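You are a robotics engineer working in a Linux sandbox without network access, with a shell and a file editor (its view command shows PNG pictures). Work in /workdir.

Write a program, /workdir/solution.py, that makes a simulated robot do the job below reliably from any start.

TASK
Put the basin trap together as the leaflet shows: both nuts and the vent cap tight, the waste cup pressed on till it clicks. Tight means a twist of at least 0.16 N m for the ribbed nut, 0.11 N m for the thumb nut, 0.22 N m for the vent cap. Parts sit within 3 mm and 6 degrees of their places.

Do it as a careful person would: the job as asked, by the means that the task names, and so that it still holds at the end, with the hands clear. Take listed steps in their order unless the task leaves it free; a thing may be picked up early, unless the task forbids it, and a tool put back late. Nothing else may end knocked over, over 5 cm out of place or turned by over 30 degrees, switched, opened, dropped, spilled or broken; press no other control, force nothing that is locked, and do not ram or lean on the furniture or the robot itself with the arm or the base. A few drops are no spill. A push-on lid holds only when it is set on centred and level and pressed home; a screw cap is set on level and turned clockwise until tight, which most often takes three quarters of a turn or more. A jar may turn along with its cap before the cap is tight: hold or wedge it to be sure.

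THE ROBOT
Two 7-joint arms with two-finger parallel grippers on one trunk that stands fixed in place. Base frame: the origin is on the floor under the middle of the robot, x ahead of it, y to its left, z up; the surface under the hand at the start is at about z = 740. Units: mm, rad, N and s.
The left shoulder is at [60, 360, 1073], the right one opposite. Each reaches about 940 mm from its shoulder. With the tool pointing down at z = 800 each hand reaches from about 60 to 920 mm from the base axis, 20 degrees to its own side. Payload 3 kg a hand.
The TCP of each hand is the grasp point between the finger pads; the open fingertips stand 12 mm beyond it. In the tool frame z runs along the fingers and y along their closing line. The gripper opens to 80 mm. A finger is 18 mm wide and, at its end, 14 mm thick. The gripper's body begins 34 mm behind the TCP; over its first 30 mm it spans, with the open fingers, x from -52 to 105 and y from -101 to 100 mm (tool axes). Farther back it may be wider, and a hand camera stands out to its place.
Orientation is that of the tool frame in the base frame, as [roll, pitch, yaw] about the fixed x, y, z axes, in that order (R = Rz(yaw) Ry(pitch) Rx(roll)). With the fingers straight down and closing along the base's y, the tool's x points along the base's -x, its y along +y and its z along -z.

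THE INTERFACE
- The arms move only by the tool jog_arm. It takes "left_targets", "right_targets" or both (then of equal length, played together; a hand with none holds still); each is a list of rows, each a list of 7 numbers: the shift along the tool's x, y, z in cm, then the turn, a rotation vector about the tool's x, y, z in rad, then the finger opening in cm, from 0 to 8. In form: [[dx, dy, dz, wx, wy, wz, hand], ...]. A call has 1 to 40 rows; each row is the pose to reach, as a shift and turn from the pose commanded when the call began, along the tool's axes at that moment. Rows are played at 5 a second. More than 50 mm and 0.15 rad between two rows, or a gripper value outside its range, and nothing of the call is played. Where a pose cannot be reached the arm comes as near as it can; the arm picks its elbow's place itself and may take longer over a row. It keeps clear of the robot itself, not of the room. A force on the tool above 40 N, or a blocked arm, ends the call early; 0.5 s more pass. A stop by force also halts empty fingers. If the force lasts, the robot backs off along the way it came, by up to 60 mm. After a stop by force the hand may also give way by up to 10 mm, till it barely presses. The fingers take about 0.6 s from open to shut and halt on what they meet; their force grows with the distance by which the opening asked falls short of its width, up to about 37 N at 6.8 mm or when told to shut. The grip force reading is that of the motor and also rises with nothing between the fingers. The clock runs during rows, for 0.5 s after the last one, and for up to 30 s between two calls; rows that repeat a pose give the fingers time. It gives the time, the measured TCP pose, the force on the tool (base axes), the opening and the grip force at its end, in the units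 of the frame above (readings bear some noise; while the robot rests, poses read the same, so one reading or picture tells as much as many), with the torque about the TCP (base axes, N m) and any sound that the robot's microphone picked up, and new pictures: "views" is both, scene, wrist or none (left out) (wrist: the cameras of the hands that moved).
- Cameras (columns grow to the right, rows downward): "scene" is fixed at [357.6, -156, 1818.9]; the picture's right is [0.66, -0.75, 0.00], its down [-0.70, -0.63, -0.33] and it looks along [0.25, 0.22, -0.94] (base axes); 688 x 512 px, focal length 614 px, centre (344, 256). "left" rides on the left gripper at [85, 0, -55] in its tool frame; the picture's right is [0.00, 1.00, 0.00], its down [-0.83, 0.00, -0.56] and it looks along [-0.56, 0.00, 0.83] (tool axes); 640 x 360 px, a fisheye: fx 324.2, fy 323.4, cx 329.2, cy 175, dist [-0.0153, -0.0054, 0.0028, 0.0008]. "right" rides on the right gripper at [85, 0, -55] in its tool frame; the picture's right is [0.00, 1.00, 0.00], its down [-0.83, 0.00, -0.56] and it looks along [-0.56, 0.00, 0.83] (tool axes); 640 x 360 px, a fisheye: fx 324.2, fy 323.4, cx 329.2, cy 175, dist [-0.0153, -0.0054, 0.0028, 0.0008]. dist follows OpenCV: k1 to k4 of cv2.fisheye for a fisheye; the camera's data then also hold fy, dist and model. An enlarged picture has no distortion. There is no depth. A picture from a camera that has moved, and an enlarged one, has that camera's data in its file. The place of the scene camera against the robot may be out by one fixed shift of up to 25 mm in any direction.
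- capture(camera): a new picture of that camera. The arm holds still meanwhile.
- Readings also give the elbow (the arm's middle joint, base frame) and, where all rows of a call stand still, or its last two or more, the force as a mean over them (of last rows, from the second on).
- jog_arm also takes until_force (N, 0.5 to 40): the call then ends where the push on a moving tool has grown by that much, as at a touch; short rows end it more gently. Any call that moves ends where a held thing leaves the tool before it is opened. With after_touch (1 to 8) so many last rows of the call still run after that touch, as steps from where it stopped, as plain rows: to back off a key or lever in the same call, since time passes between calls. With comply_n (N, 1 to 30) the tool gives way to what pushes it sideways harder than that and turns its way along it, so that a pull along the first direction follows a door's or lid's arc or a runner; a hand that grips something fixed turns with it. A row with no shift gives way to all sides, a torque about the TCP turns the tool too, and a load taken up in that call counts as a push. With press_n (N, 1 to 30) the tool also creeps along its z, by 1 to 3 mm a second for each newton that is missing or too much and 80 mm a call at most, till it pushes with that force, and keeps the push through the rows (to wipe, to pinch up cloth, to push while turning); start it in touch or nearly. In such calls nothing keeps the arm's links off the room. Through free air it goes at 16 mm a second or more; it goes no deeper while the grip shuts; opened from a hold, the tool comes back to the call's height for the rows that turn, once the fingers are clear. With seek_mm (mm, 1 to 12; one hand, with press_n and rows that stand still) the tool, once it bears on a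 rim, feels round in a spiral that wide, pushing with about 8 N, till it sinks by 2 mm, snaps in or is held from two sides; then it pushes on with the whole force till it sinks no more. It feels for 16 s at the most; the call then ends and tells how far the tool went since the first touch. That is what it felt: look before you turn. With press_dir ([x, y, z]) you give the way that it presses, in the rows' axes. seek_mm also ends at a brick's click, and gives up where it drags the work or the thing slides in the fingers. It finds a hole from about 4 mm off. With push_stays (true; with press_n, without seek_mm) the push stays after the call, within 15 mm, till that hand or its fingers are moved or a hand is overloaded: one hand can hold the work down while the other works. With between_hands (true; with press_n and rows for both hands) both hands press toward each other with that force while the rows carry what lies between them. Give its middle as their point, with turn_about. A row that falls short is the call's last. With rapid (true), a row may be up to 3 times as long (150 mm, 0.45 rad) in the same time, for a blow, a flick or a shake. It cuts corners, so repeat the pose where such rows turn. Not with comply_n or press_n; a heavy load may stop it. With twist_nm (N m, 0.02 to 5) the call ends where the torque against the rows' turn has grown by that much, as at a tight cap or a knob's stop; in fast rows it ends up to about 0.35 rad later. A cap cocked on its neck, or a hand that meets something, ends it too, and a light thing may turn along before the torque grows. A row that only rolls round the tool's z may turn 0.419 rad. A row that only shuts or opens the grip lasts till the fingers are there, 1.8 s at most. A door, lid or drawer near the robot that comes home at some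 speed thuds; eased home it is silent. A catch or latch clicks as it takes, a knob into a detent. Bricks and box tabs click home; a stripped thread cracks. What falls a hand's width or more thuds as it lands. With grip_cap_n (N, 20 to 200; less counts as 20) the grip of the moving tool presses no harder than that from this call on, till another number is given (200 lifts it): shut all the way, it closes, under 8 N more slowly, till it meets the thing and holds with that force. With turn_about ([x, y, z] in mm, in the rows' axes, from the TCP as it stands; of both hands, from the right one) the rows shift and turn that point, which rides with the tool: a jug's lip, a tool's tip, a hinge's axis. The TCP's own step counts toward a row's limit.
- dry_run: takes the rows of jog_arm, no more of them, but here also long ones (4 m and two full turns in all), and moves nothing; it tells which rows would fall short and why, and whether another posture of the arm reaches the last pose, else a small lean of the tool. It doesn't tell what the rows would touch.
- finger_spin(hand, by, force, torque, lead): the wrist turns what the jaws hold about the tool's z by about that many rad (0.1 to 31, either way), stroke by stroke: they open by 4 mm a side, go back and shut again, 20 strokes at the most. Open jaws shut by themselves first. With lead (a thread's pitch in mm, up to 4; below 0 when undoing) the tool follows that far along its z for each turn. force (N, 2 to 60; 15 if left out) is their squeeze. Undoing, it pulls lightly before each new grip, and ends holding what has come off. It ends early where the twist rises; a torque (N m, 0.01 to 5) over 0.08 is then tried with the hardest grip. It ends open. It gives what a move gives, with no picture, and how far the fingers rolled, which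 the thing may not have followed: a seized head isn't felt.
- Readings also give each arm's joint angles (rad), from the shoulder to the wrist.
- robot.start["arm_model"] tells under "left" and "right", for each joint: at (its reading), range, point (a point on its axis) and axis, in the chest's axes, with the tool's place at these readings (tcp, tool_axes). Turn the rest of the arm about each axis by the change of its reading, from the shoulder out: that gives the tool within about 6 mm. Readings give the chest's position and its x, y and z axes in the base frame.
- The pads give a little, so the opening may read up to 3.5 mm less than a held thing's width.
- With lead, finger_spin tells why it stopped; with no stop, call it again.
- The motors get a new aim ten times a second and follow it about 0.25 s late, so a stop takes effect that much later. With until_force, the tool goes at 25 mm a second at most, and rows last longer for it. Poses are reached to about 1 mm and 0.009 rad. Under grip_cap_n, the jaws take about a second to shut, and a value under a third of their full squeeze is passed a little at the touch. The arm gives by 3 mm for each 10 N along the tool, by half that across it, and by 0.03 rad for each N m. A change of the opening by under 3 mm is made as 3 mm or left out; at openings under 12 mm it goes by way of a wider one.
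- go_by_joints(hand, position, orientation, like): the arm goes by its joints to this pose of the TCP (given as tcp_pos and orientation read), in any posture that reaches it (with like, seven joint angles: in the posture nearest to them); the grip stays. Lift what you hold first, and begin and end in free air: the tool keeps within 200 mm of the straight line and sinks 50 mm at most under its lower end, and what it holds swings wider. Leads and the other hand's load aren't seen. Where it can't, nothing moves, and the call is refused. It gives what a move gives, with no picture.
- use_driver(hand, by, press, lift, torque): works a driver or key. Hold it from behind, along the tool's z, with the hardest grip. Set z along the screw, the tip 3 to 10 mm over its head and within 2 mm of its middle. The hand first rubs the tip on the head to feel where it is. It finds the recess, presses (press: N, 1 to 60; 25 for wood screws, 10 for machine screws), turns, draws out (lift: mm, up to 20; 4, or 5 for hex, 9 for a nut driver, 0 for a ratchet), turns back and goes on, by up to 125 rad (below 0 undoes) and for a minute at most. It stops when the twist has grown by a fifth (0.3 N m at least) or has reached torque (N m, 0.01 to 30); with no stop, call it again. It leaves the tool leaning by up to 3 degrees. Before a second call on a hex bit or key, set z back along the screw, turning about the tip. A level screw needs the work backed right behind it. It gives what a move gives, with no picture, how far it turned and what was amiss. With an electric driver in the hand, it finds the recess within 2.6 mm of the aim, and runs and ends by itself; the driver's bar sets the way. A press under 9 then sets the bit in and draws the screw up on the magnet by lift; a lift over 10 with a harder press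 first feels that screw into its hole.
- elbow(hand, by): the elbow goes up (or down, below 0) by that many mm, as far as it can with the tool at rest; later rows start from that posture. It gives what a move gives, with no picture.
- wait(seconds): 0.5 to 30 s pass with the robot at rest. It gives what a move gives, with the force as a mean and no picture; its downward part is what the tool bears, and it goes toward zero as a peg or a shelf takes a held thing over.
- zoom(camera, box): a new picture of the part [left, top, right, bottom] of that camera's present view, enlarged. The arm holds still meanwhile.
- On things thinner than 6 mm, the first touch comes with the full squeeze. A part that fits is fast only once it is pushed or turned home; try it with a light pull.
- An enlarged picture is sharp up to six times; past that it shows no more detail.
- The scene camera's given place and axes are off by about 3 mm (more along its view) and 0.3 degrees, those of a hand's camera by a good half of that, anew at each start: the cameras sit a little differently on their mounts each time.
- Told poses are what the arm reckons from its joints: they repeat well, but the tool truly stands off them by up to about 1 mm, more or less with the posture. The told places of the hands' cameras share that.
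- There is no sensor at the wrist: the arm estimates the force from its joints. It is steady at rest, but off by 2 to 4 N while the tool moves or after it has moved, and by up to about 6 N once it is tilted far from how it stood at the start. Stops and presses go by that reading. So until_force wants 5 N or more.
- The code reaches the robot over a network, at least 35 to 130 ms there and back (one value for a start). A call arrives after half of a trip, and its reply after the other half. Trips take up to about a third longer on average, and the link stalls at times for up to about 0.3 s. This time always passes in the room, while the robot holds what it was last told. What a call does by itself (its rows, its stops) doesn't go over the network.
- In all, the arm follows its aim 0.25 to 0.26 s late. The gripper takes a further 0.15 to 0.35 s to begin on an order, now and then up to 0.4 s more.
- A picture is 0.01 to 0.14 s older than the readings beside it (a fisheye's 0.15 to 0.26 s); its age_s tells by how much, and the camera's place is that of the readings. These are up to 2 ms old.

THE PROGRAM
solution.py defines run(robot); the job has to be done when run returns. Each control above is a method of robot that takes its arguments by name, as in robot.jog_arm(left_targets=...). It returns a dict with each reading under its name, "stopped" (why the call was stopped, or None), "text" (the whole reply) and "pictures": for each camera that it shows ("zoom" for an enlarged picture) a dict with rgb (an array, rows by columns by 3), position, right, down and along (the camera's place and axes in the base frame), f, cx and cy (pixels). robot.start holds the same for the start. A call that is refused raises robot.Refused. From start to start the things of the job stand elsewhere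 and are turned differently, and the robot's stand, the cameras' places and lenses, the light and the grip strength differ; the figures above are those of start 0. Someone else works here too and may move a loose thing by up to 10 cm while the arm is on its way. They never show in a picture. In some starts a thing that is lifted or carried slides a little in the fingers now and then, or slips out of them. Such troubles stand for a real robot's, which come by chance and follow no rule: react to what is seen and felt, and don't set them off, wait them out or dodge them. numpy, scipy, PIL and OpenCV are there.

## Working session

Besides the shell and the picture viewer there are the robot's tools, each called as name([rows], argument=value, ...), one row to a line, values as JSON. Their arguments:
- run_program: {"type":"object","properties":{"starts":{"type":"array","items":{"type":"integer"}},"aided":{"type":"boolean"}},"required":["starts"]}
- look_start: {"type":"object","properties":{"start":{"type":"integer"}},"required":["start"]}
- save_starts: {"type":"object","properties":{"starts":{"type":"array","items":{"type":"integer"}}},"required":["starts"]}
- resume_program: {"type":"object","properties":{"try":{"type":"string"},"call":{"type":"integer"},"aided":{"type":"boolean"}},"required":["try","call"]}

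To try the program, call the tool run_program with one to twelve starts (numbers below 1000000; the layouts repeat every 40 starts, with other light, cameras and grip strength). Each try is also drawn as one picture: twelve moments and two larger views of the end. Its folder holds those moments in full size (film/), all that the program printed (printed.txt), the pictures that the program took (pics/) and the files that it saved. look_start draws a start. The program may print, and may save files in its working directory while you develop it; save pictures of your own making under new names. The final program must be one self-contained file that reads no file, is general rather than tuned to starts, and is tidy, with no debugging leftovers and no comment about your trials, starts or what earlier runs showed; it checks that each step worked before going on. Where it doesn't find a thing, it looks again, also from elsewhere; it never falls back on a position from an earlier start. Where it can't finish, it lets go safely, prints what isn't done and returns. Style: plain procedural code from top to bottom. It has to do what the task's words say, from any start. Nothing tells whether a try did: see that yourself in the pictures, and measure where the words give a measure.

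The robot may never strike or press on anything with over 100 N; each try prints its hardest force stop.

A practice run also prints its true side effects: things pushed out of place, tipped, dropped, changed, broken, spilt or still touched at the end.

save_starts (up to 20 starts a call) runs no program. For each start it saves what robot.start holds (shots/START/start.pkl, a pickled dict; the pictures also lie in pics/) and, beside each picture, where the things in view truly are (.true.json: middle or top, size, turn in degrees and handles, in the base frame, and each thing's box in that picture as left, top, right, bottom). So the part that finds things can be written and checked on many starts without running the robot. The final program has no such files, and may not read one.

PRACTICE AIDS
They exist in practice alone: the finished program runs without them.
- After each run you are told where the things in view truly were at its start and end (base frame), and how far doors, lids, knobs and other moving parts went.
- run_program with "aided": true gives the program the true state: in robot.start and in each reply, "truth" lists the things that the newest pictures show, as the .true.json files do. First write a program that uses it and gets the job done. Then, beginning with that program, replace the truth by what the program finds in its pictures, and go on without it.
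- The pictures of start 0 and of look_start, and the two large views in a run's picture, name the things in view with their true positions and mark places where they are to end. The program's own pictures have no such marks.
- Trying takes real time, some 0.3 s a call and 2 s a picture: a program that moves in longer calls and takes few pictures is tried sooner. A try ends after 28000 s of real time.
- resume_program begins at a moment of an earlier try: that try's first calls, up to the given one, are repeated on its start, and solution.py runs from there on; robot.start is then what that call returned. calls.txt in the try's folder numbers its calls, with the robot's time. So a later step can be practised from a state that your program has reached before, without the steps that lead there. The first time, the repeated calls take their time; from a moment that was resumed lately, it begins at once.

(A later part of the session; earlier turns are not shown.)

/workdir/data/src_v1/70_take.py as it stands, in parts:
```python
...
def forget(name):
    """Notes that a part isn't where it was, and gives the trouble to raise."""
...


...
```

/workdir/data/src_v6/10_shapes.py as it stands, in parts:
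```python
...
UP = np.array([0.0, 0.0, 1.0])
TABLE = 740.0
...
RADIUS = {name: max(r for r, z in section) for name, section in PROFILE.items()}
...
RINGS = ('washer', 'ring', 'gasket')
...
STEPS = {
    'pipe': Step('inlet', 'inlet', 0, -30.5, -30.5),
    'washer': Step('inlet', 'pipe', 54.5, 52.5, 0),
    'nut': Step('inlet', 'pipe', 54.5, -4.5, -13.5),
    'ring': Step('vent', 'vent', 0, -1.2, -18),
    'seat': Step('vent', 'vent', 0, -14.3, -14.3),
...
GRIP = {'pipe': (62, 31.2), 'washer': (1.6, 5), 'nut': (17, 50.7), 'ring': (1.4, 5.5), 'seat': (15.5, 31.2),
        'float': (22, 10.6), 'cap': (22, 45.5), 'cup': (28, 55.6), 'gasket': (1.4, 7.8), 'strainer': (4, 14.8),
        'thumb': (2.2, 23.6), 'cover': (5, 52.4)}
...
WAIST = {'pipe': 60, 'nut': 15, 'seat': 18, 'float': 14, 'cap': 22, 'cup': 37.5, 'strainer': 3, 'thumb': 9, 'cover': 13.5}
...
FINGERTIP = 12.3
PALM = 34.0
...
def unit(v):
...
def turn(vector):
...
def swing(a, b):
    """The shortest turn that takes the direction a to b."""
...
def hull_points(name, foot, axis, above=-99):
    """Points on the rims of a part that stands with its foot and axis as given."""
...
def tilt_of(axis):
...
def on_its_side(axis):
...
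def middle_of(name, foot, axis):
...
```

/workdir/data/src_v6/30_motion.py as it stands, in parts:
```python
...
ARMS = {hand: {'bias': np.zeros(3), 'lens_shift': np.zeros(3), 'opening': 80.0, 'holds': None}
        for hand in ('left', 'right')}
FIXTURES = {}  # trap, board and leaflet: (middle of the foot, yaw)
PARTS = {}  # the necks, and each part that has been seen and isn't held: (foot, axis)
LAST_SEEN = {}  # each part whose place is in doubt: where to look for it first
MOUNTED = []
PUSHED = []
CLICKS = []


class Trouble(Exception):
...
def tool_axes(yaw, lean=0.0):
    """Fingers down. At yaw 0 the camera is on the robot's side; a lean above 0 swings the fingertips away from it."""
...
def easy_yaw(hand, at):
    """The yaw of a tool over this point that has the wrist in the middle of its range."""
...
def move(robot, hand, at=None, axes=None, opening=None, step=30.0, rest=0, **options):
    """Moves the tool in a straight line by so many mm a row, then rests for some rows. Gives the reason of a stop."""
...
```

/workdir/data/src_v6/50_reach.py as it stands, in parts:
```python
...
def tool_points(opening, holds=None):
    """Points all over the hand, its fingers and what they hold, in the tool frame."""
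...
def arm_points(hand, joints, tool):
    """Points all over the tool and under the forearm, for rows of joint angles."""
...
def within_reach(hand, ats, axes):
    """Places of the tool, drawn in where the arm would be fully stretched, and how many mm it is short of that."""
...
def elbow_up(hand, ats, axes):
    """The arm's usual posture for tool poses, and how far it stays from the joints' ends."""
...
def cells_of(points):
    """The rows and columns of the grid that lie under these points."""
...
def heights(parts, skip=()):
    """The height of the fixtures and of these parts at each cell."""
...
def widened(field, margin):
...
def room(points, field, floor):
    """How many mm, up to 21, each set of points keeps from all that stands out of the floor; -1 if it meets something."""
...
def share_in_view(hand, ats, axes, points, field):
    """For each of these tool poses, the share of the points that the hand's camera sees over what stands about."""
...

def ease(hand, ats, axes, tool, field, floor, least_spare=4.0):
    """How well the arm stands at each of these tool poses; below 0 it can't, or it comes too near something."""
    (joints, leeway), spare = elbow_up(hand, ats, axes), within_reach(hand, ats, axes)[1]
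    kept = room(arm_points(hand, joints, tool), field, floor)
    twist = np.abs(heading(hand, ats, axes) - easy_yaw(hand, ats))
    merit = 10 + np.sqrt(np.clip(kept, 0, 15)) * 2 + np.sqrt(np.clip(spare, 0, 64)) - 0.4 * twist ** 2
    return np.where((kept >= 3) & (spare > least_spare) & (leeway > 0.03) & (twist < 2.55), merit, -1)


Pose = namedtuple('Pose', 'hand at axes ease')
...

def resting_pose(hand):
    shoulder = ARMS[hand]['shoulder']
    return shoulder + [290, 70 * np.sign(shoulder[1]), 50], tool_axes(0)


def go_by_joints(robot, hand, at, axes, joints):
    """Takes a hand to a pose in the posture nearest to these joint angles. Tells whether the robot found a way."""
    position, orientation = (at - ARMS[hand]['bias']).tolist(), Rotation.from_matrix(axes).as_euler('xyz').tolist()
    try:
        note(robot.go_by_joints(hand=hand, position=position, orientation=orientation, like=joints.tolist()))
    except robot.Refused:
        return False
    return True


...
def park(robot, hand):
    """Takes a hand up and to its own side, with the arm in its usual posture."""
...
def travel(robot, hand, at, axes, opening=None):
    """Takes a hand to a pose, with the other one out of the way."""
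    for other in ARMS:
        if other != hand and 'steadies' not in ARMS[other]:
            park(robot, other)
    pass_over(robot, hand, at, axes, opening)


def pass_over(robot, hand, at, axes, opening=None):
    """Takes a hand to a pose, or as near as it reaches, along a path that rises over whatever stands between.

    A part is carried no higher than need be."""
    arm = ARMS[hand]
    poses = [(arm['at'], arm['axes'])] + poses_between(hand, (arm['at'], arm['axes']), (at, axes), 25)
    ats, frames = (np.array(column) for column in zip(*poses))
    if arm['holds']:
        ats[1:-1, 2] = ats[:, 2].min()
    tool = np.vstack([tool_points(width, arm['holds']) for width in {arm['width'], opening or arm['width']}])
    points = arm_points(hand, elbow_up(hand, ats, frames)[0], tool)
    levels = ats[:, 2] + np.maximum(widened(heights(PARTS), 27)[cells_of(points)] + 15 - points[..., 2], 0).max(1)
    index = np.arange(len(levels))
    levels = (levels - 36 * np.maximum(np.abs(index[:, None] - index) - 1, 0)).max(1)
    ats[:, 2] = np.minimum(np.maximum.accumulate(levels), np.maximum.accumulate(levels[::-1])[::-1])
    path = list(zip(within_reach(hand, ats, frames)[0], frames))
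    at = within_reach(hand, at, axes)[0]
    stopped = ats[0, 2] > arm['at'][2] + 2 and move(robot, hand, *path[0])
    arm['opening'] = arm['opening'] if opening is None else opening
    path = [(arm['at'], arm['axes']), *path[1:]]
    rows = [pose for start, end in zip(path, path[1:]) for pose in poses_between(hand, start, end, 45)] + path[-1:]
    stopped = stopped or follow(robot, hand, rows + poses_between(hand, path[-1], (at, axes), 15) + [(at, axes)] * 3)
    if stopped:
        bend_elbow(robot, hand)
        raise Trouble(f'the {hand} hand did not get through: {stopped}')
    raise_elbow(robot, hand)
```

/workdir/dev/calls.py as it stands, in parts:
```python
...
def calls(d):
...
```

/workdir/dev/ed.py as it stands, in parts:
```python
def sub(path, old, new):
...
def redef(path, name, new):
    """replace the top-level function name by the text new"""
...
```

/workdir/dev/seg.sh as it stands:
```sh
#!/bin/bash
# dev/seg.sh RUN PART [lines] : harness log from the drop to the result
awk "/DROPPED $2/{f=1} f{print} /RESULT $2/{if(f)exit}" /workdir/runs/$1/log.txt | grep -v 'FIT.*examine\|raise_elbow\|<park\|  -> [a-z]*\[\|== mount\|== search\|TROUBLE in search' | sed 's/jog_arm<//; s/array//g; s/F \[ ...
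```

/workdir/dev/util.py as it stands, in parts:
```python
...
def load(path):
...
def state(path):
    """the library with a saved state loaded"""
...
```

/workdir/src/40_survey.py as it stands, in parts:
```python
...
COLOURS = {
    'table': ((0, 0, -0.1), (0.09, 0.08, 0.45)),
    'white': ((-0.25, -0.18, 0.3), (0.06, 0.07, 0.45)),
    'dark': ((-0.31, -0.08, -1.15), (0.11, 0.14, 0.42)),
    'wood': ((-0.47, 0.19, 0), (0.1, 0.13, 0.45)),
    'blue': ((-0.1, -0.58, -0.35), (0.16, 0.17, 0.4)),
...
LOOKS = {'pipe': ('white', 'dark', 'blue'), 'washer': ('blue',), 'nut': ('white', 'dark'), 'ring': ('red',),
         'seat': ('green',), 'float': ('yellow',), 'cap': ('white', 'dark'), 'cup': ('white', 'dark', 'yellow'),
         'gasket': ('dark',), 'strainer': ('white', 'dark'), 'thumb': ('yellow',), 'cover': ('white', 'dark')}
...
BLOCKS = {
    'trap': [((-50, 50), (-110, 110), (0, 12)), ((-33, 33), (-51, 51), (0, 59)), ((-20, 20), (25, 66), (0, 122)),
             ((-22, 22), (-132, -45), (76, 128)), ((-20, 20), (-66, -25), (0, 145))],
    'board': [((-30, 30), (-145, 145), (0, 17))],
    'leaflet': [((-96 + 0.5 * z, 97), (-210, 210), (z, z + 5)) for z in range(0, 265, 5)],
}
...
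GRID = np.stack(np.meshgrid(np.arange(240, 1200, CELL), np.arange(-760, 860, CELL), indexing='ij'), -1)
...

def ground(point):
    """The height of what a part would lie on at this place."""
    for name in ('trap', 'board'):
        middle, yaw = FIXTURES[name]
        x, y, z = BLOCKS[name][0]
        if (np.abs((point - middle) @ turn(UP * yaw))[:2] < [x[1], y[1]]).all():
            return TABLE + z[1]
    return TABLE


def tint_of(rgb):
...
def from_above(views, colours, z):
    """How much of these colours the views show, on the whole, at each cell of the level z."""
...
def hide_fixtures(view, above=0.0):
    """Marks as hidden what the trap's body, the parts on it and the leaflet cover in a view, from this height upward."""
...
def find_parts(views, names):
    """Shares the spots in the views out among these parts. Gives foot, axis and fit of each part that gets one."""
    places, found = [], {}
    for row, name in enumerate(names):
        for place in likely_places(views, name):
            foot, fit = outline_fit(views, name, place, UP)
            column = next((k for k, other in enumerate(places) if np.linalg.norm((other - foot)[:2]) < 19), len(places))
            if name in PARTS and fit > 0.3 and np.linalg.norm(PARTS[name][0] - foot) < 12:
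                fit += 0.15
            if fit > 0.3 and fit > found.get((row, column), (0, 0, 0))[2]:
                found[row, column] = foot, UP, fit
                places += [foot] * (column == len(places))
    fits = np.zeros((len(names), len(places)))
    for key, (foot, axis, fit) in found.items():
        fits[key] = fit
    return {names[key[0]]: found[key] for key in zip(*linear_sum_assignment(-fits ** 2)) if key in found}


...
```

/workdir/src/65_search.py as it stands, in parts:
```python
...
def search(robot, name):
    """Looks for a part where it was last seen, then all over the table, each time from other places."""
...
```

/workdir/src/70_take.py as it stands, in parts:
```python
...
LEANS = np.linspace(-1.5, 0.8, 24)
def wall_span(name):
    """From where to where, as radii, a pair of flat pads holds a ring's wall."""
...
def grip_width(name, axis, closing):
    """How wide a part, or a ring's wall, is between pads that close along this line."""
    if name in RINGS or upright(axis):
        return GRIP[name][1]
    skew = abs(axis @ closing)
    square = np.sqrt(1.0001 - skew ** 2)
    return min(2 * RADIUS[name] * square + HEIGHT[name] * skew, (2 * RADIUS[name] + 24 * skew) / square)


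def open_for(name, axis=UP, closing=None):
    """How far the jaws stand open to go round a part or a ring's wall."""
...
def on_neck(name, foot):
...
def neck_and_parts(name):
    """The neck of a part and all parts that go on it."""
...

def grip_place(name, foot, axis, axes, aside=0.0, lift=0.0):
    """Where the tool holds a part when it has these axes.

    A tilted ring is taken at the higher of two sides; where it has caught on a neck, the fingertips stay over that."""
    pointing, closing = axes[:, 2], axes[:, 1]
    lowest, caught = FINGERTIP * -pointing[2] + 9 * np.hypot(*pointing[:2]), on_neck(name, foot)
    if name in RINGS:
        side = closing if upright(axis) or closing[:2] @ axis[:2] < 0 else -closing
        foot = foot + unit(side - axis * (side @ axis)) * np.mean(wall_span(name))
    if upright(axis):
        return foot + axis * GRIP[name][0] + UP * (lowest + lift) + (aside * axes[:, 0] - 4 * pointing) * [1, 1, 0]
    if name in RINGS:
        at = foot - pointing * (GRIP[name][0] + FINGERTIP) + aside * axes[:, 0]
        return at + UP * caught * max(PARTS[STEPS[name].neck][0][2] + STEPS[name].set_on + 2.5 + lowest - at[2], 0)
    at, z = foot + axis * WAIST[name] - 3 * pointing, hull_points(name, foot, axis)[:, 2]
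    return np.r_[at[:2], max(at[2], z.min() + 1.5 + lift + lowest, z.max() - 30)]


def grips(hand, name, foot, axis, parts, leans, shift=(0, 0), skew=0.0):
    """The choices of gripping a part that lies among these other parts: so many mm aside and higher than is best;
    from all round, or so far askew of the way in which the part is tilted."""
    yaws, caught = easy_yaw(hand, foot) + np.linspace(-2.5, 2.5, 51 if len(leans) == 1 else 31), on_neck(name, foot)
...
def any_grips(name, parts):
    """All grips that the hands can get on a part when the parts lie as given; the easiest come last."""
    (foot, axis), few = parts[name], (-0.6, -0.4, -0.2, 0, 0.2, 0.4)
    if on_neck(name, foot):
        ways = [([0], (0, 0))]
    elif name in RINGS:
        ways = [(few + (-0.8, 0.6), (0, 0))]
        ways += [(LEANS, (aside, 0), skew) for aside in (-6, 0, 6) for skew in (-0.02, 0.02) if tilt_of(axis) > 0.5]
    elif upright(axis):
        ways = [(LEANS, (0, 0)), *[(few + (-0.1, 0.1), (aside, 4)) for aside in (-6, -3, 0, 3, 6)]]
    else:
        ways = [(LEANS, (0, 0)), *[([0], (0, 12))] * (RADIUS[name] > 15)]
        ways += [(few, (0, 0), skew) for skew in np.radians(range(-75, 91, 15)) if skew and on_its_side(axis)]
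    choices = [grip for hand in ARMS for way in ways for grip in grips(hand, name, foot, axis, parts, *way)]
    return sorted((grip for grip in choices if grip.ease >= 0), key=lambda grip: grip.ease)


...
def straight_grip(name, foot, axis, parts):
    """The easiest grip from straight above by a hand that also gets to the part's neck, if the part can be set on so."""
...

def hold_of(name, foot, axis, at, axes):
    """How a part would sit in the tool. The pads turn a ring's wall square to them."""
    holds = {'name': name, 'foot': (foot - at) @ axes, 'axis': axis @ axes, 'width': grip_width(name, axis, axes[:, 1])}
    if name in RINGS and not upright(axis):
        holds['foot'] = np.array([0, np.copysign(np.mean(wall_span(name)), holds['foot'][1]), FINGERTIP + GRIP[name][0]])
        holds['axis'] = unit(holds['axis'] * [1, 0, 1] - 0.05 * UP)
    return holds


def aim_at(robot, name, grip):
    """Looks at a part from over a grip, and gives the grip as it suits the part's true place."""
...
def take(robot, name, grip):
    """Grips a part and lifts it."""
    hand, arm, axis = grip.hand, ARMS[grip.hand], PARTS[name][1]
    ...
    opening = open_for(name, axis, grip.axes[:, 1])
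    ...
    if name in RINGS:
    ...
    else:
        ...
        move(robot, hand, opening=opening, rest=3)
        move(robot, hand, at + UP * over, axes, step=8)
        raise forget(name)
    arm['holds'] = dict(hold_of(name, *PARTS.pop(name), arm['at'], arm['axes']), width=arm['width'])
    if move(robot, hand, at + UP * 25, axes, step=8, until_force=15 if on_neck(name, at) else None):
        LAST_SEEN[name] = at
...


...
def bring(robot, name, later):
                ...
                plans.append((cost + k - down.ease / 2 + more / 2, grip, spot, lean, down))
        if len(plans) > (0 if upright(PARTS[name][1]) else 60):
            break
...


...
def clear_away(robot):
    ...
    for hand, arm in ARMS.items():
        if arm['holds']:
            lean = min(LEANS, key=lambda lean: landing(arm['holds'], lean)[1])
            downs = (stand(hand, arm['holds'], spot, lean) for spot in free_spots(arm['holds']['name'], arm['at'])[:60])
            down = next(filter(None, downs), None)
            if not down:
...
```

```bash
cd /workdir; grep -h '^\[[0-9]* t[0-9]*\]   -> [a-z]*\[' runs/053_start400/log.txt | sed -n '8,18p' | grep -o '^\[[0-9]* \|gasket\[[^]]*\]\|strainer\[[^]]*\]\| ring\[[^]]*\]' | tr '\n' ' ' | sed 's/ \[\([0-9]*\)  /\n\1 /g'; echo; sed -n '/^\[226 /,/^\[314 /p' runs/053_start400/log.txt | grep 'TOUCH\|stop\|DROP\|RESULT\|TROUBLE\|shove\|== bring' | cut -c1-170
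```

```text
[186   ring[710, 482, 757] gasket[641, 335, 757] strainer[677, 416, 757]
214  ring[709, 482, 757] gasket[642, 335, 757] strainer[678, 414, 757]
238  ring[710, 482, 757] gasket[641, 337, 757] strainer[677, 415, 757]
254  ring[709, 482, 757] gasket[640, 335, 757] strainer[678, 413, 757]
276  ring[711, 482, 757] gasket[642, 336, 757] strainer[678, 413, 757]
322 gasket[642, 335, 757] strainer[678, 414, 757]
340  ring[701, 272, 740] gasket[642, 336, 757] strainer[678, 413, 757]
364  ring[513, 293, 740] gasket[498, 347, 740] strainer[527, 420, 740]
395  ring[508, 301, 740] gasket[493, 357, 740] strainer[524, 427, 740]
420  ring[510, 303, 740] gasket[498, 361, 740] strainer[558, -304, 740]
467  ring[508, 300, 740] gasket[492, 356, 740] strainer[494, -223, 740] 
```

```bash
cd /workdir; python3 - <<'E'
import pickle,numpy as np,sys
from scipy.spatial.transform import Rotation as R
np.set_printoptions(suppress=True,precision=1,linewidth=200)
f=open('runs/053_start400/calls.pkl','rb'); C=[]
try:
    while 1: C.append(pickle.load(f))
except EOFError: pass
prev=None
for n,name,who,k,r in C:
    if 348<=n<=352:
        print(n,name,who,np.array(r['left_tcp_pos']),np.array(r['left_orientation']),r['left_ft_force'],r['stopped'])
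        if n==350:
            A=R.from_euler('xyz',prev['left_orientation']).as_matrix()
            for row in k['left_targets']:
                B=A@R.from_rotvec(row[3:6]).as_matrix()
                print('   ',np.array(prev['left_tcp_pos'])+A@np.array(row[:3])*10,'z',np.round(B[:,2],2).tolist(),'y',np.round(B[:,1],2).tolist())
    prev=r
E
```

```text
348 jog_arm jog_arm<take [702.4 259.2 781.9] [ 3.1 -0.2  0.9] [-0.6, 0.1, -0.1] None
349 jog_arm jog_arm<take [702.2 258.9 806.7] [-3.1 -0.2  0.9] [0.9, -1.1, 0.7] None
350 jog_arm jog_arm<travel [522.9 307.  775.9] [-3.1  0.   2.5] [2.5, -1.1, 5.3] None
    [688.3 262.4 806.6] z [0.09, 0.16, -0.98] y [0.85, -0.53, -0.01]
    [674.4 266.  796.3] z [0.07, 0.15, -0.99] y [0.91, -0.42, -0.0]
    [660.6 269.7 794.8] z [0.04, 0.15, -0.99] y [0.95, -0.3, -0.0]
    [646.7 273.3 793.2] z [0.02, 0.14, -0.99] y [0.98, -0.18, -0.0]
    [632.8 276.9 791.2] z [0.0, 0.12, -0.99] y [1.0, -0.06, -0.0]
    [619.  280.6 791.2] z [-0.01, 0.11, -0.99] y [1.0, 0.06, -0.0]
    [605.1 284.2 791.2] z [-0.02, 0.09, -1.0] y [0.98, 0.19, -0.0]
    [591.3 287.8 790.9] z [-0.03, 0.07, -1.0] y [0.95, 0.31, -0.0]
    [577.4 291.4 789.9] z [-0.03, 0.05, -1.0] y [0.91, 0.42, -0.0]
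    [563.5 295.1 786.2] z [-0.03, 0.04, -1.0] y [0.85, 0.53, -0.0]
    [549.7 298.7 785.9] z [-0.02, 0.02, -1.0] y [0.78, 0.63, -0.0]
    [535.8 302.3 785.6] z [-0.01, 0.01, -1.0] y [0.69, 0.72, -0.0]
    [522.  305.9 774.2] z [-0.0, 0.0, -1.0] y [0.6, 0.8, 0.0]
    [522.  305.9 774.2] z [-0.0, 0.0, -1.0] y [0.6, 0.8, -0.0]
    [522.  305.9 774.2] z [-0.0, 0.0, -1.0] y [0.6, 0.8, -0.0]
    [522.  305.9 774.2] z [-0.0, 0.0, -1.0] y [0.6, 0.8, 0.0]
    [522.  305.9 774.2] z [-0.0, 0.0, -1.0] y [0.6, 0.8, 0.0]
    [522.  305.9 774.2] z [-0.0, 0.0, -1.0] y [0.6, 0.8, 0.0]
351 jog_arm jog_arm<put_down [522.1 306.8 759.9] [-3.1  0.   2.5] [0.5, 0.7, 0.7] stopped in row 6 (left hand): the force on the tool changed by as much as was asked; the commanded pose now lies on the row's line, as far along as the tool got
352 jog_arm jog_arm<loosen [522.1 306.8 759.9] [-3.1  0.   2.5] [0.2, -1.0, 0.5] None
```

```bash
cd /workdir; cp -r src data/src_v7
cat dev/t_rmc.py; cat dev/ed.py; python3 - <<'E'
import sys,pickle,glob; sys.path.insert(0,'dev')
import util,numpy as np,cv2
L=util.state('053_start404/state_917.pkl')
# rectify zoom onto z=757 and z=751 in the board's frame
d=pickle.load(open('runs/053_start404/fit_446_gasket.pkl','rb')); p=d['pic']; p['rgb']=cv2.imdecode(p['rgb'],1)
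v=[pickle.load(open(f,'rb')) for f in sorted(glob.glob('runs/053_start404/view_*.pkl'))]
mid,yaw=L['FIXTURES']['board']; print(mid,yaw)
best=max(v,key=lambda q:L['unit'](q[0]['position']-mid)[2])[0]; best['rgb']=cv2.imdecode(best['rgb'],1); print(best['position'])
out=[]
for pic,z,ys in ((best,17,np.arange(-170,170,.333)),):
    X,Y=np.meshgrid(np.arange(-50,50,.333),ys,indexing='ij'); P=L['placed']('board',np.stack([X,Y,X*0+z],-1))
    im=cv2.remap(pic['rgb'],L['project'](pic,P).astype(np.float32),None,1)
    for x in (-30,-10,10,30): im[int((x+50)*3),::6]=(255,0,255)
    out.append(im)
cv2.imwrite('pics/m.png',out[0][...,::-1])
E
```

```text
"""offline Monte Carlo of rings that lean on things: python3 dev/t_rmc.py N layout..."""
import sys,io,contextlib; sys.path.insert(0,'dev')
from t_grip import *
def put(robot,d):
    a=ARMS[d.hand]; h,a['holds']=a['holds'],None; n=h['name']; ax=d.axes@h['axis']; mid=middle_of(n,d.at+d.axes@h['foot'],ax)
    PARTS[n]=np.r_[mid[:2],740],UP; print('-> %s %d]'%(mid[:2].round(),np.degrees(tilt_of(ax))),end=' ')
L['put_down']=put
def true_height(p):
    h=np.full(p.shape[:-1],740.)
    for nm,blocks in (('trap',[((-50,50),(-110,110),12),((-31,31),(-50,50),59),((-20,20),(-66,66),122)]),('board',[((-30,30),(-145,145),11),((-9,9),(-145,145),17)])):
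        m,yaw=FIXTURES[nm]; q=(p-m)@turn(UP*yaw)
        for x,y,z in blocks: h=np.where((q[...,0]>x[0])&(q[...,0]<x[1])&(q[...,1]>y[0])&(q[...,1]<y[1]),np.maximum(h,740+z),h)
    return h
ROOM=os.environ.get("ROOM")
AX=[UP]+[leaning(t,a) for t in np.radians(np.arange(3,85,3)) for a in np.radians(np.arange(0,360,15))]
def rest(n,p):
    loc=SKIN[n][::3].reshape(-1,3)-UP*HEIGHT[n]/2
    pts=np.array([loc@swing(UP,a).T for a in AX]); z=(true_height(pts+p)-pts[...,2]).max(1); k=z.argmin()
    return np.r_[p[:2],z[k]]-AX[k]*HEIGHT[n]/2,AX[k]
def samples(N,i,rng):
    setup(i)
    with contextlib.redirect_stdout(io.StringIO()):
        for cur in STEPS: make_handy(None,cur)
    for cur in STEPS:
        keep=dict(PARTS); fx=dict(FIXTURES); pushed=list(PUSHED)
        for k in range(N if cur in RINGS else 0):
            others=[v[0] for n,v in PARTS.items() if n in STEPS and n!=cur and n not in MOUNTED]
            while True:
                s=rng.uniform(0,1.1); p=keep[cur][0]*(1-s)+home_of(cur)*s+rng.normal(0,45,3); p[2]=0
                if min(np.linalg.norm((p-o)[:2]) for o in others)<55: continue
                foot,ax=rest(cur,p)
                if foot[2]<775: break
            PARTS[cur]=foot,ax
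            yield cur
            PARTS.clear(); PARTS.update(keep); FIXTURES.update(fx); PUSHED[:]=pushed
        PARTS[cur]=home_of(cur),UP; MOUNTED.append(cur)
    MOUNTED.clear()
if __name__=='__main__':
  tot=bad=tilted=0; fails=[]
  for i in map(int,sys.argv[2:]):
    for cur in samples(int(sys.argv[1]),i,np.random.default_rng(i)):
        out=io.StringIO(); ok=False; foot,ax=PARTS[cur]; before=pickle.dumps((cur,dict(PARTS),dict(FIXTURES),list(MOUNTED),i))
        with contextlib.redirect_stdout(out):
            for r in range(7):
                if straight_grip(cur,*PARTS[cur],PARTS): ok=True; break
                if not (bring(None,cur,PARTS) or (ROOM and make_room(None,cur))): break
        tot+=1; bad+=not ok; tilted+=not upright(ax)
        if not ok: fails.append(before)
        loc=lambda nm:((foot-FIXTURES[nm][0])@turn(UP*FIXTURES[nm][1])).round()
        if not ok or r>1: print(i,cur,'OK' if ok else 'FAIL',r,'trap',loc('trap'),'board',loc('board'),'tilt %d'%np.degrees(tilt_of(ax)),ax,out.getvalue()[:130],flush=True)
    print('layout',i,FIXTURES['trap'][0][:2],'failed',bad,'of',tot,'tilted',tilted,flush=True)
  pickle.dump(fails,open('/tmp/rfails_%s.pkl'%sys.argv[2],'wb'))
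def sub(path, old, new):
    import glob
    path=glob.glob('/workdir/src/%s*'%path)[0] if len(path)==2 else path
    s=open(path).read()
    assert s.count(old)==1, (path, s.count(old), old)
    open(path,'w').write(s.replace(old,new))
def redef(path, name, new):
    """replace the top-level function name by the text new"""
    import glob, re
    path=glob.glob('/workdir/src/%s*'%path)[0]
    s=open(path).read()
    m=re.search(r'^def %s\(.*?(?=^\S|\Z)'%name, s[s.index('def %s('%name):].replace('def %s('%name,'def %s('%name,1), re.S|re.M)
    a=s.index('def %s('%name); rest=s[a+4:]; e=re.search(r'^\S',rest[rest.index('\n'):],re.M)
    b=a+4+rest.index('\n')+e.start() if e else len(s)
    open(path,'w').write(s[:a]+(new.strip('\n')+'\n\n\n' if new.strip() else '')+s[b:])
[696. 323. 740.] 0.3490658503988659
[ 684.02  287.13 1180.61]
```

View /workdir/pics/m.png

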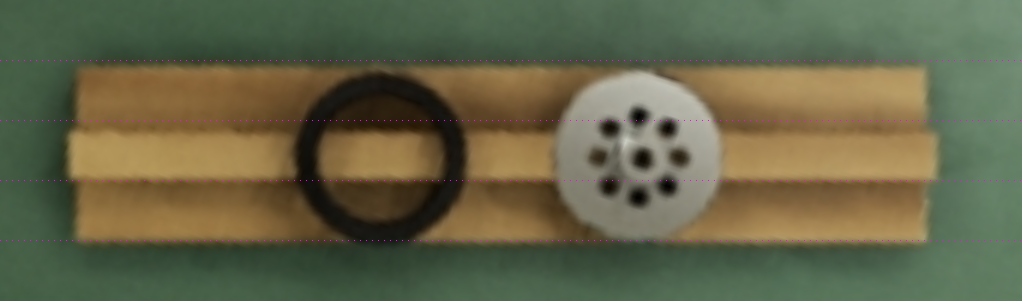

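```bash
cd /workdir; grep -n 'upright(' src/*.py | cut -c1-60 | wc -l; python3 - <<'E'
import sys,re; sys.path.insert(0,'dev')
from ed import *
# board: base and rib
sub('40',"""    'board': [((-30, 30), (-145, 145), (0, 17))],""","""    'board': [((-30, 30), (-145, 145), (0, 11)), ((-8, 8), (-145, 145), (0, 17))],""")
redef('40','ground','''
def ground(point):
    """The height of what a part would lie on at this place: the trap's stand, the board's rib or the table."""
    for name, top in (('trap', 12), ('board', 17)):
        middle, yaw = FIXTURES[name]
        x, y, z = BLOCKS[name][0]
        if (np.abs((point - middle) @ turn(UP * yaw))[:2] < [x[1], y[1]]).all():
            return TABLE + top
    return TABLE
''')
# no two parts on one spot
sub('40',"""    return {names[key[0]]: found[key] for key in zip(*linear_sum_assignment(-fits ** 2)) if key in found}
""","""    chosen = {names[key[0]]: found[key] for key in zip(*linear_sum_assignment(-fits ** 2)) if key in found}
    return {name: (foot, axis, fit) for name, (foot, axis, fit) in chosen.items()
            if all(np.linalg.norm(foot - other) > 19 or fit >= other_fit for other, _, other_fit in chosen.values())}
""")
redef('60','note_parts','''
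def stays(views, name, found):
    """Tells whether a part is still at its place: it is found there, or its colour shows there and no other part fits."""
    foot, axis = PARTS[name]
    gaps = {other: np.linalg.norm((found[other][0] - middle_of(name, foot, axis))[:2]) for other in found}
    if min(gaps.values(), default=99) < 30:
        return gaps.get(name, 99) < 12
    colour = widened(from_above(views, LOOKS[name], TABLE + 18), 6)
    return colour[cells_of(hull_points(name, foot, axis))].mean() > 0.4


def note_parts(views):
    """Brings the places of the loose parts up to date with what these views show. Those that have moved are in doubt."""
    for view in views:
        hide_fixtures(view)
    shown = from_above(views, COLOURS, TABLE) > 0.85
    names = [name for name in STEPS if name not in MOUNTED and (name not in PARTS or shown[cells_of(PARTS[name][0])])]
    found = find_parts(views, names)
    for name in names:
        if name in PARTS and not stays(views, name, found):
            LAST_SEEN[name] = (found.get(name) or PARTS[name])[0]
        if name in found and (name in LAST_SEEN or name not in PARTS):
            PARTS[name] = found[name][:2]
''')
# keep from under the other hand
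sub('50','''def ease(hand, ats, axes, tool, field, floor, least_spare=4.0):''','''def other_hand(hand):
    return 'left' if hand == 'right' else 'right'


def resting_pose(hand):
    shoulder = ARMS[hand]['shoulder']
    return shoulder + [290, 70 * np.sign(shoulder[1]), 50], tool_axes(0)


def ease(hand, ats, axes, tool, field, floor, least_spare=4.0):''')
sub('50','''def resting_pose(hand):
    shoulder = ARMS[hand]['shoulder']
    return shoulder + [290, 70 * np.sign(shoulder[1]), 50], tool_axes(0)


def go_by''','def go_by')
sub('50',"""    return np.where((kept >= 3) & (spare > least_spare) & (leeway > 0.03) & (twist < 2.55), merit, -1)""",
"""    apart = np.linalg.norm((ats - resting_pose(other_hand(hand))[0])[:, :2], axis=1)
    return np.where((kept >= 3) & (spare > least_spare) & (leeway > 0.03) & (twist < 2.55) & (apart > 200), merit, -1)""")
sub('50',"""    for other in ARMS:
        if other != hand and 'steadies' not in ARMS[other]:
            park(robot, other)
""","""    if 'steadies' not in ARMS[other_hand(hand)]:
        park(robot, other_hand(hand))
""")
# a ring may stay as tilted as it was taken
sub('50',"""    if arm['holds']:
        ats[1:-1, 2] = ats[:, 2].min()
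    tool = np.vstack([tool_points(width, arm['holds']) for width in {arm['width'], opening or arm['width']}])
""","""    tool = np.vstack([tool_points(width, arm['holds']) for width in {arm['width'], opening or arm['width']}])
    if arm['holds']:
        ats[1:-1, 2] = ats[:, 2].min()
        tool = np.vstack([tool, arm['holds']['as taken']])
""")
redef('70','hold_of','''
def hold_of(name, foot, axis, at, axes):
    """How a part would sit in the tool, and its rims as they lie when it is taken. The pads mostly turn a ring square."""
    holds = {'name': name, 'foot': (foot - at) @ axes, 'axis': axis @ axes, 'width': grip_width(name, axis, axes[:, 1]),
             'as taken': (hull_points(name, foot, axis) - at) @ axes}
    if name in RINGS and not upright(name, axis):
        holds['foot'] = np.array([0, np.copysign(np.mean(wall_span(name)), holds['foot'][1]), FINGERTIP + GRIP[name][0]])
        holds['axis'] = unit(holds['axis'] * [1, 0, 1] - 0.05 * UP)
    return holds
''')
redef('10','upright','''
def upright(name, axis):
    """Tells whether a part stands straight enough to be gripped in the usual way."""
    return tilt_of(axis) < (0.15 if name in RINGS else 0.45)
''')
p='/workdir/src/70_take.py'; s=open(p).read()
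s=s.replace('upright(axis)','upright(name, axis)').replace('upright(PARTS[name][1])','upright(name, PARTS[name][1])'); open(p,'w').write(s)
sub('30',"CLICKS = []\n","CLICKS = []\nMISSED = []  # the place and the closing line of each grip that has failed\n")
redef('70','grip_place','''
def grip_place(name, foot, axis, axes, aside=0.0, lift=0.0):
    """Where the tool holds a part when it has these axes.

    A tilted ring is taken at the higher of two sides; where it has caught on a neck, the fingertips stay over that."""
    pointing, closing, stands = axes[:, 2], axes[:, 1], upright(name, axis)
    up = axis if stands and name not in RINGS else UP
    lowest = FINGERTIP * -(pointing @ up) + 9 * np.linalg.norm(np.cross(pointing, up))
    if name in RINGS:
        side = closing if stands or closing[:2] @ axis[:2] < 0 else -closing
        foot = foot + unit(side - axis * (side @ axis)) * np.mean(wall_span(name))
    if stands:
        shift = aside * axes[:, 0] - 4 * pointing
        return foot + axis * GRIP[name][0] + up * (lowest + lift - shift @ up) + shift
    if name in RINGS:
        at = foot - pointing * (GRIP[name][0] + FINGERTIP) + aside * axes[:, 0]
        over_rim = PARTS[STEPS[name].neck][0][2] + STEPS[name].set_on + 2.5 + lowest
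        return at + UP * max(over_rim - at[2], 0) * on_neck(name, foot - side * np.mean(wall_span(name)))
    at, z = foot + axis * WAIST[name] - 3 * pointing + aside * axes[:, 0], hull_points(name, foot, axis)[:, 2]
    return np.r_[at[:2], max(at[2], z.min() + 1.5 + lift + lowest, z.max() - 30)]
''')
sub('70',"""    pointing, closing, stands = axes[:, 2], axes[:, 1], upright(name, axis)
""","""    pointing, closing, stands, caught = axes[:, 2], axes[:, 1], upright(name, axis), on_neck(name, foot)
""")
sub('70',"""        over_rim = PARTS[STEPS[name].neck][0][2] + STEPS[name].set_on + 2.5 + lowest
        return at + UP * max(over_rim - at[2], 0) * on_neck(name, foot - side * np.mean(wall_span(name)))
""","""        return at + UP * caught * max(PARTS[STEPS[name].neck][0][2] + STEPS[name].set_on + 2.5 + lowest - at[2], 0)
""")
redef('70','grips','''
def surroundings(name, foot, axis, parts):
    """The heights of what may be in the way of a grip on a part, and the level on which it lies."""
    if on_neck(name, foot):
        field = heights(parts, neck_and_parts(name))
        return np.where(field < PARTS[STEPS[name].neck][0][2] + 1, np.float32(TABLE), field), TABLE
    field = heights(parts, [name])
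    if name in RINGS or upright(name, axis):
        under_it = foot[2] - 5 - (GRID - foot[:2]) @ axis[:2] / max(axis[2], 0.1)
        covered = (np.linalg.norm(GRID - foot[:2], axis=-1) < RADIUS[name] + 3) & (field < TABLE + 18)
        field = np.where(covered, np.clip(np.float32(under_it), TABLE, field), field)
    return field, min(ground(foot), hull_points(name, foot, axis)[:, 2].min() + 3)


def grips(hand, name, foot, axis, parts, leans, shift=(0, 0), skew=0.0):
    """The choices of gripping a part that lies among these other parts: so many mm aside and higher than is best;
    from all round, or so far askew of the way in which the part is tilted."""
    yaws, stands = easy_yaw(hand, foot) + np.linspace(-2.5, 2.5, 51 if len(leans) == 1 else 31), upright(name, axis)
    all_round = stands or not on_its_side(axis) or (name in RINGS and not (on_neck(name, foot) or skew))
    if not all_round:
        yaws = np.arctan2(axis[1], axis[0]) + np.array([0, np.pi]) + (skew or np.pi / 2 * (name in RINGS))
    frames = np.array([tool_axes(yaw, lean) for lean in leans for yaw in yaws])
    if grip_width(name, axis, frames[0][:, 1]) > 70:
        return []
    if name in RINGS and all_round and not stands:
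        frames = np.vstack([swing(UP, unit(axis * share + UP * (1 - share))) @ frames for share in np.linspace(0, 1, 5)])
    elif name not in RINGS and stands:
        frames = swing(UP, axis) @ frames
    ats = np.array([grip_place(name, foot, axis, axes, *shift) for axes in frames])
    field, floor = surroundings(name, foot, axis, parts)
    merits = ease(hand, ats, frames, tool_points(open_for(name, axis, frames[0][:, 1]) + 4), field, floor)
    merits -= 6 * (1 - share_in_view(hand, ats + UP * 30, frames, hull_points(name, foot, axis)[::7], field))
    merits -= abs(shift[0]) / 2 + min(shift[1] / 2, 3)
    merits -= 15 * (1 + frames[..., 2] @ axis) if name in RINGS else 4 * np.abs(frames[:, 2, 0])
    for at, closing in MISSED:
        merits -= 5 * (np.linalg.norm(ats - at, axis=1) < 15) * (np.abs(frames[..., 1] @ closing) > 0.8)
    behind = ((hull_points(name, foot, axis) - ats[:, None]) @ frames)[..., 2].min(1) < 2.5 - PALM
    return [Pose(hand, *choice) for choice in zip(ats[~behind], frames[~behind], merits[~behind])]
''')
sub('70',"""        ways = [(LEANS, (0, 0)), *[([0], (0, 12))] * (RADIUS[name] > 15)]
""","""        tall = np.ptp(hull_points(name, foot, axis)[:, 2]) > 30
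        ways = [(LEANS, (0, 0)), ([0], (-6, 0)), ([0], (6, 0))] + [([0], (0, 12))] * tall
""")
sub('70',"""        move(robot, hand, at + UP * over, axes, step=8)
        raise forget(name)
""","""        move(robot, hand, at + UP * over, axes, step=8)
        MISSED.append((at, axes[:, 1]))
        raise forget(name)
""")
E
sed -i 's/\* tall$/* int(tall)/' src/70_take.py; sed -i 's/not upright(ax)/not upright(cur,ax)/' dev/t_rmc.py; grep -n 'upright(' dev/*.py | cut -c1-100; dev/mk.sh final; cat dev/t_grip.py | head -50
```

```text
12
dev/t_rmc.py:47:        tot+=1; bad+=not ok; tilted+=not upright(cur,ax)
dev/x_ring.py:45:    gripped = abs(arm['width'] - GRIP[name][1]) < 2.6 if name in RINGS or upright(a
unused: []
longest line 124
import sys,time,pickle; sys.path.insert(0,'dev')
from util import *; import cv2
L=lib('80'); globals().update(L)
np.set_printoptions(suppress=True,linewidth=220,precision=2)
class R: start=pickle.load(open('shots/11/start.pkl','rb'))
read_start(R)
FX=pickle.load(open('data/fixtures.pkl','rb'))
def fake_take(robot,name,g):
    print('[bring %s %s lean %.2f'%(name,g.hand,-np.arcsin(g.axes[2,0])),end=' '); ARMS[g.hand]['holds']=hold_of(name,*PARTS[name],g.at,g.axes); del PARTS[name]
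def fake_put(robot,d):
    a=ARMS[d.hand]; h,a['holds']=a['holds'],None; foot=d.at+d.axes@h['foot']; ax=d.axes@h['axis']
    print('->',foot.round(),'tilt %.2f]'%tilt_of(ax),end=' '); PARTS[h['name']]=np.r_[foot[:2],740],UP
def fake_push(robot,place):
    if PUSHED: return False
    PUSHED.append('leaflet'); m,yaw=FIXTURES['leaflet']; sg=np.sign(((place-m)@turn(UP*yaw))[1])
    FIXTURES['leaflet']=placed('leaflet',[35,-sg*6,0]),yaw-sg*0.105; print('[push]',end=' '); return True
def fake_search(robot,name): LAST_SEEN.pop(name)
_mh=make_handy
def make_handy(robot,name):
    try: _mh(robot,name); return True
    except Trouble: LAST_SEEN.clear(); return False
def fake_shove(robot,name):
    w=way_to_shove(name,PARTS)
    if w: PARTS[name]=PARTS[name][0]+w[1]-15*unit(w[1]),PARTS[name][1]; print('[shove %d]'%np.linalg.norm(w[1]),end=' ')
    return bool(w)
L['shove']=fake_shove; L['search']=fake_search; L['push_leaflet']=fake_push; L['take']=fake_take; L['put_down']=fake_put
def setup(i):
    d=sdata(i); T={NAMES[k]:t for k,t in d['truth'].items()}
    views=[as_view(p,p['at'],p['axes'],80) for p in d['pics']]; FIXTURES.update(FX[i]); PARTS.clear(); PUSHED.clear()
    BARE[:] = from_above(views, ['table'], TABLE) > 0.6
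    for n in STEPS: PARTS[n]=np.r_[T[n]['centre'][:2],T[n]['foot_top_z'][0]],UP
    PARTS['inlet'], PARTS['vent'] = ((rim, UP) for rim in placed('trap', [(0, 45, 125), (0, -45, 145)]))
if __name__=='__main__':
  for i in [int(a) for a in sys.argv[1:]]:
    setup(i); t0=time.time()
    print(i,FIXTURES['trap'][0][:2],end=': ')
    for cur in STEPS: make_handy(None,cur)
    for cur in STEPS:
        g=straight_grip(cur,*PARTS[cur],PARTS)
        if not g:
            if not bring(None,cur,PARTS): print('[%s NO WAY]'%cur,end=' ')
        else:
            h,at,ax,_=g; j,_=elbow_up(h,at[None],ax[None]); sp=within_reach(h,at[None],ax[None])[1]; rm=room(arm_points(h,j,tool_points(open_for(cur)+4)),heights(PARTS,[cur]),PARTS[cur][0][2])
            print('%s:%s%s'%(cur[:4],h[0],'' if rm[0]>=9 and sp[0]>15 else '(room %d spare %d)'%(rm[0],sp[0])),end=' ')
        if cur=='thumb':
            for h in ARMS: ARMS[h]['joints']=elbow_up(h,*[x[None] for x in resting_pose(h)])[0][0]
            for hand,holder in (('right','left'),('left','right')):
                w=easiest(over_neck(hand,'thumb',PARTS)) and side_holds(holder,hand)
                if w: print('(holder %s %d ways, dir %s)'%(holder,len(w),w[0][1][:,2]),end=' '); break
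            else: print('(NO HOLDER)',end=' ')
```

```bash
cd /workdir; python3 - <<'E'
import sys; sys.path.insert(0,'dev')
from ed import *
sub('60',"""        note_parts(views)
        LAST_SEEN.clear()
""","""        PARTS.clear()
        note_parts(views)
""")
E
cat > dev/t_case.py <<'E'
"""offline plan for a dropped part: python3 dev/t_case.py RUN:PART ..."""
import sys,re,glob,time; sys.path.insert(0,'dev')
import util,numpy as np
def case(a):
    run,n=a.split(':'); log=open(glob.glob('runs/*%s/log.txt'%run)[0]).read(); log=log[log.index('DROPPED '+n):]
    m=re.search(r'\[(\d+) t\d+\]   -> \(array\((.*?)\), array\((.*?)\)\)',log); c=int(m[1])
    st=max((int(f.split('_')[-1][:-4]),f) for f in glob.glob('runs/*%s/state_*.pkl'%run) if int(f.split('_')[-1][:-4])<=c)[1]
    L=util.state(st[5:]); L['PARTS'][n]=np.array(eval(m[2])),L['unit'](np.array(eval(m[3]))); L['LAST_SEEN'].pop(n,0)
    for h in L['ARMS'].values(): h['holds']=None
    return L,n
if __name__=='__main__':
  for a in sys.argv[1:]:
    L,n=case(a); globals().update(L); foot,axis=PARTS[n]; t=time.time()
    loc=lambda nm,p=None:(((foot if p is None else p)-FIXTURES[nm][0])@turn(UP*FIXTURES[nm][1])).round()
    print(a,'tilt %d'%np.degrees(tilt_of(axis)),'board',loc('board'),'trap',loc('trap'),'leaflet',loc('leaflet'))
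    g=straight_grip(n,foot,axis,PARTS)
    def show(g): return '%s at-foot %s closing.tilt %.2f tooltilt %d ease %.1f board %s'%(g.hand,(g.at-foot).round(),abs(g.axes[:2,1]@unit(axis[:2])),np.degrees(tilt_of(-g.axes[:,2])),g.ease,loc('board',g.at))
    if g:
        for k in range(3):
            print('   straight',show(g)); MISSED.append((g.at,g.axes[:,1])); g=straight_grip(n,foot,axis,PARTS)
            if not g: break
    else:
        G=any_grips(n,PARTS); print('   any',len(G),G and show(G[-1]))
E
python3 dev/t_case.py 404:gasket 404:strainer 401:strainer 406:strainer 401:washer 406:washer 413:gasket 413:strainer 400:strainer 417:ring 417:thumb 411:float 406:float
```

```text
404:gasket tilt 10 board [ -36. -137.    5.] trap [ 20. 214.   5.] leaflet [-359.  217.    5.]
   straight left at-foot [21. -8. 16.] closing.tilt 0.60 tooltilt 10 ease 28.9 board [ -19. -152.   21.]
   straight left at-foot [-15.  18.  14.] closing.tilt 0.04 tooltilt 10 ease 28.3 board [ -44. -114.   19.]
   straight left at-foot [ 12. -21.  14.] closing.tilt 0.01 tooltilt 10 ease 28.0 board [ -31. -160.   19.]
404:strainer tilt 11 board [-38. -81.   6.] trap [ -2. 265.   6.] leaflet [-392.  262.    6.]
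   any 1283 left at-foot [-3. -0. 18.] closing.tilt 0.62 tooltilt 7 ease 20.7 board [-41. -80.  23.]
401:strainer tilt 10 board [-46. -40.   5.] trap [ -3. 237.   5.] leaflet [-240.  390.    5.]
   straight right at-foot [-3.  0. 16.] closing.tilt 0.92 tooltilt 10 ease 28.9 board [-49. -40.  21.]
   straight right at-foot [-3.  0. 16.] closing.tilt 0.03 tooltilt 10 ease 27.5 board [-49. -40.  21.]
   straight right at-foot [-3.  0. 16.] closing.tilt 0.92 tooltilt 10 ease 23.9 board [-49. -40.  21.]
406:strainer tilt 10 board [-42. -30.   5.] trap [ 40. 245.   5.] leaflet [-247.  322.    5.]
   straight left at-foot [-3.  0. 16.] closing.tilt 0.03 tooltilt 10 ease 26.2 board [-45. -30.  21.]
   straight left at-foot [-3.  0. 16.] closing.tilt 0.03 tooltilt 10 ease 21.2 board [-45. -30.  21.]
   straight left at-foot [-3.  0. 16.] closing.tilt 0.03 tooltilt 10 ease 16.2 board [-45. -30.  21.]
401:washer tilt 24 board [   0. -169.    6.] trap [ 43. 109.   6.] leaflet [-212.  256.    6.]
   straight right at-foot [-14.  -2.  19.] closing.tilt 0.81 tooltilt 12 ease 28.8 board [ -14. -171.   26.]
   straight left at-foot [16. -8. 14.] closing.tilt 0.07 tooltilt 18 ease 28.7 board [  16. -177.   20.]
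   straight left at-foot [  2. -12.  19.] closing.tilt 0.78 tooltilt 24 ease 28.6 board [   3. -181.   25.]
406:washer tilt 26 board [ -21. -143.    8.] trap [ 41. 131.   8.] leaflet [-254.  208.    8.]
   straight left at-foot [ 8.  6. 20.] closing.tilt 0.84 tooltilt 26 ease 29.2 board [ -14. -136.   28.]
   straight left at-foot [11. -6. 21.] closing.tilt 0.92 tooltilt 13 ease 28.5 board [  -9. -147.   29.]
   straight left at-foot [ 8.  6. 20.] closing.tilt 0.84 tooltilt 26 ease 24.2 board [ -14. -136.   28.]
413:gasket tilt 10 board [ -40. -114.    5.] trap [ 30. 155.   5.] leaflet [-205.  296.    5.]
   any 0 []
413:strainer tilt 180 board [ -85. -106.   11.] trap [-15. 144.  11.] leaflet [-249.  283.   11.]
   any 0 []Traceback (most recent call last):
  File "/workdir/dev/t_case.py", line 13, in <module>
    L,n=case(a); globals().update(L); foot,axis=PARTS[n]; t=time.time()
        ~~~~^^^
  File "/workdir/dev/t_case.py", line 5, in case
    run,n=a.split(':'); log=open(glob.glob('runs/*%s/log.txt'%run)[0]).read(); log=log[log.index('DROPPED '+n):]
                                                                                       ~~~~~~~~~^^^^^^^^^^^^^^
ValueError: substring not found
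```

```bash
cd /workdir; python3 - <<'E'
import sys; sys.path.insert(0,'dev')
from t_case import *
L,n=case('413:gasket'); globals().update(L)
print({k:(v[0].round().astype(int).tolist()) for k,v in PARTS.items()},LAST_SEEN,MOUNTED)
E
python3 dev/t_case.py 417:ring 417:thumb 411:float 406:float; grep -c . runs/053_start417/log.txt; grep 'leaflet' runs/053_start417/log.txt | cut -c1-150
```

```text
{'strainer': [744, 288, 757], 'cover': [659, -334, 740], 'inlet': [739, 15, 865], 'vent': [739, -75, 885], 'thumb': [571, 81, 740], 'pipe': [740, 15, 834], 'washer': [739, 15, 865], 'nut': [739, 16, 852], 'ring': [740, -74, 867], 'seat': [740, -74, 871], 'cap': [600, -70, 740], 'cup': [631, 199, 740], 'gasket': [769, 125, 745]} {'float': array([741.77, -76.41, 969.6 ])} ['pipe', 'washer', 'nut', 'ring', 'seat']
417:ring tilt 29 board [ -34. -369.   11.] trap [132. -57.  11.] leaflet [-105.   80.   11.]
   any 0 []
417:thumb tilt 180 board [ -32. -411.   12.] trap [135. -99.  12.] leaflet [-111.   38.   12.]
   any 0 []
411:float tilt 0 board [-104. -441.    0.] trap [ -10. -121.    0.] leaflet [-254.    2.    0.]
   any 0 []
406:float tilt 90 board [  80. -247.    8.] trap [122.  10.   8.] leaflet [-180.   82.    8.]
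   any 0 []
650
[23 t50]   -> {'trap': ([588.0, -31.0], 0.0), 'board': ([741.0, 281.0], 0.03), 'leaflet': ([840.0, -145.0], 0.21)}
```

```bash
cd /workdir; python3 - <<'E'
import sys; sys.path.insert(0,'dev')
from t_case import *
L,n=case('413:gasket'); globals().update(L); foot,axis=PARTS[n]
field,floor=surroundings(n,foot,axis,PARTS); print(field.dtype,floor,FIXTURES)
for yaw in np.arange(-2.4,2.5,0.6):
    ax=swing(UP,axis)@tool_axes(yaw); at=grip_place(n,foot,axis,ax); j,lw=elbow_up('left',at[None],ax[None]); P=arm_points('left',j,tool_points(25))
    d=P[0,:,2]-widened(field,3)[cells_of(P[0])]; k=d.argmin()
    print('%.1f'%yaw,at.round(),lw,within_reach('left',at,ax)[1].round(),room(P,field,floor),d[k].round(1),P[0,k].round(),k)
E
```

```text
float32 740.0 {'trap': (array([739.44, -30.11, 740.  ]), np.float64(0.0009687183019330989)), 'board': (array([759., 245., 740.]), np.float64(0.4188790204786391)), 'leaflet': (array([ 963., -178.,  740.]), np.float64(-0.03490658503988659))}
-2.4 [782. 106. 760.] [0.67] 57.0 [-1.] -1.9 [793.  98. 749.] 1301
-1.8 [789. 118. 762.] [0.67] 55.0 [-1.] -4.6 [803. 116. 752.] 1301
-1.2 [788. 132. 763.] [0.69] 61.0 [-1.] -3.3 [805. 129. 754.] 1289
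-0.6 [780. 143. 763.] [0.73] 73.0 [-1.] -82.5 [735.  44. 794.] 100
0.0 [766. 148. 761.] [0.77] 86.0 [-1.] -95.1 [741.  44. 781.] 4
0.6 [780. 104. 760.] [0.67] 59.0 [-1.] -5.3 [787.  82. 747.] 1489
1.2 [788. 115. 762.] [0.43] 55.0 [-1.] -133.5 [738.  32. 786.] 917
1.8 [789. 129. 763.] [-1.] 59.0 [-1.] -3.7 [805. 124. 753.] 1453
2.4 [782. 141. 763.] [0.18] 69.0 [-1.] -30.8 [720.  39. 846.] 739
```

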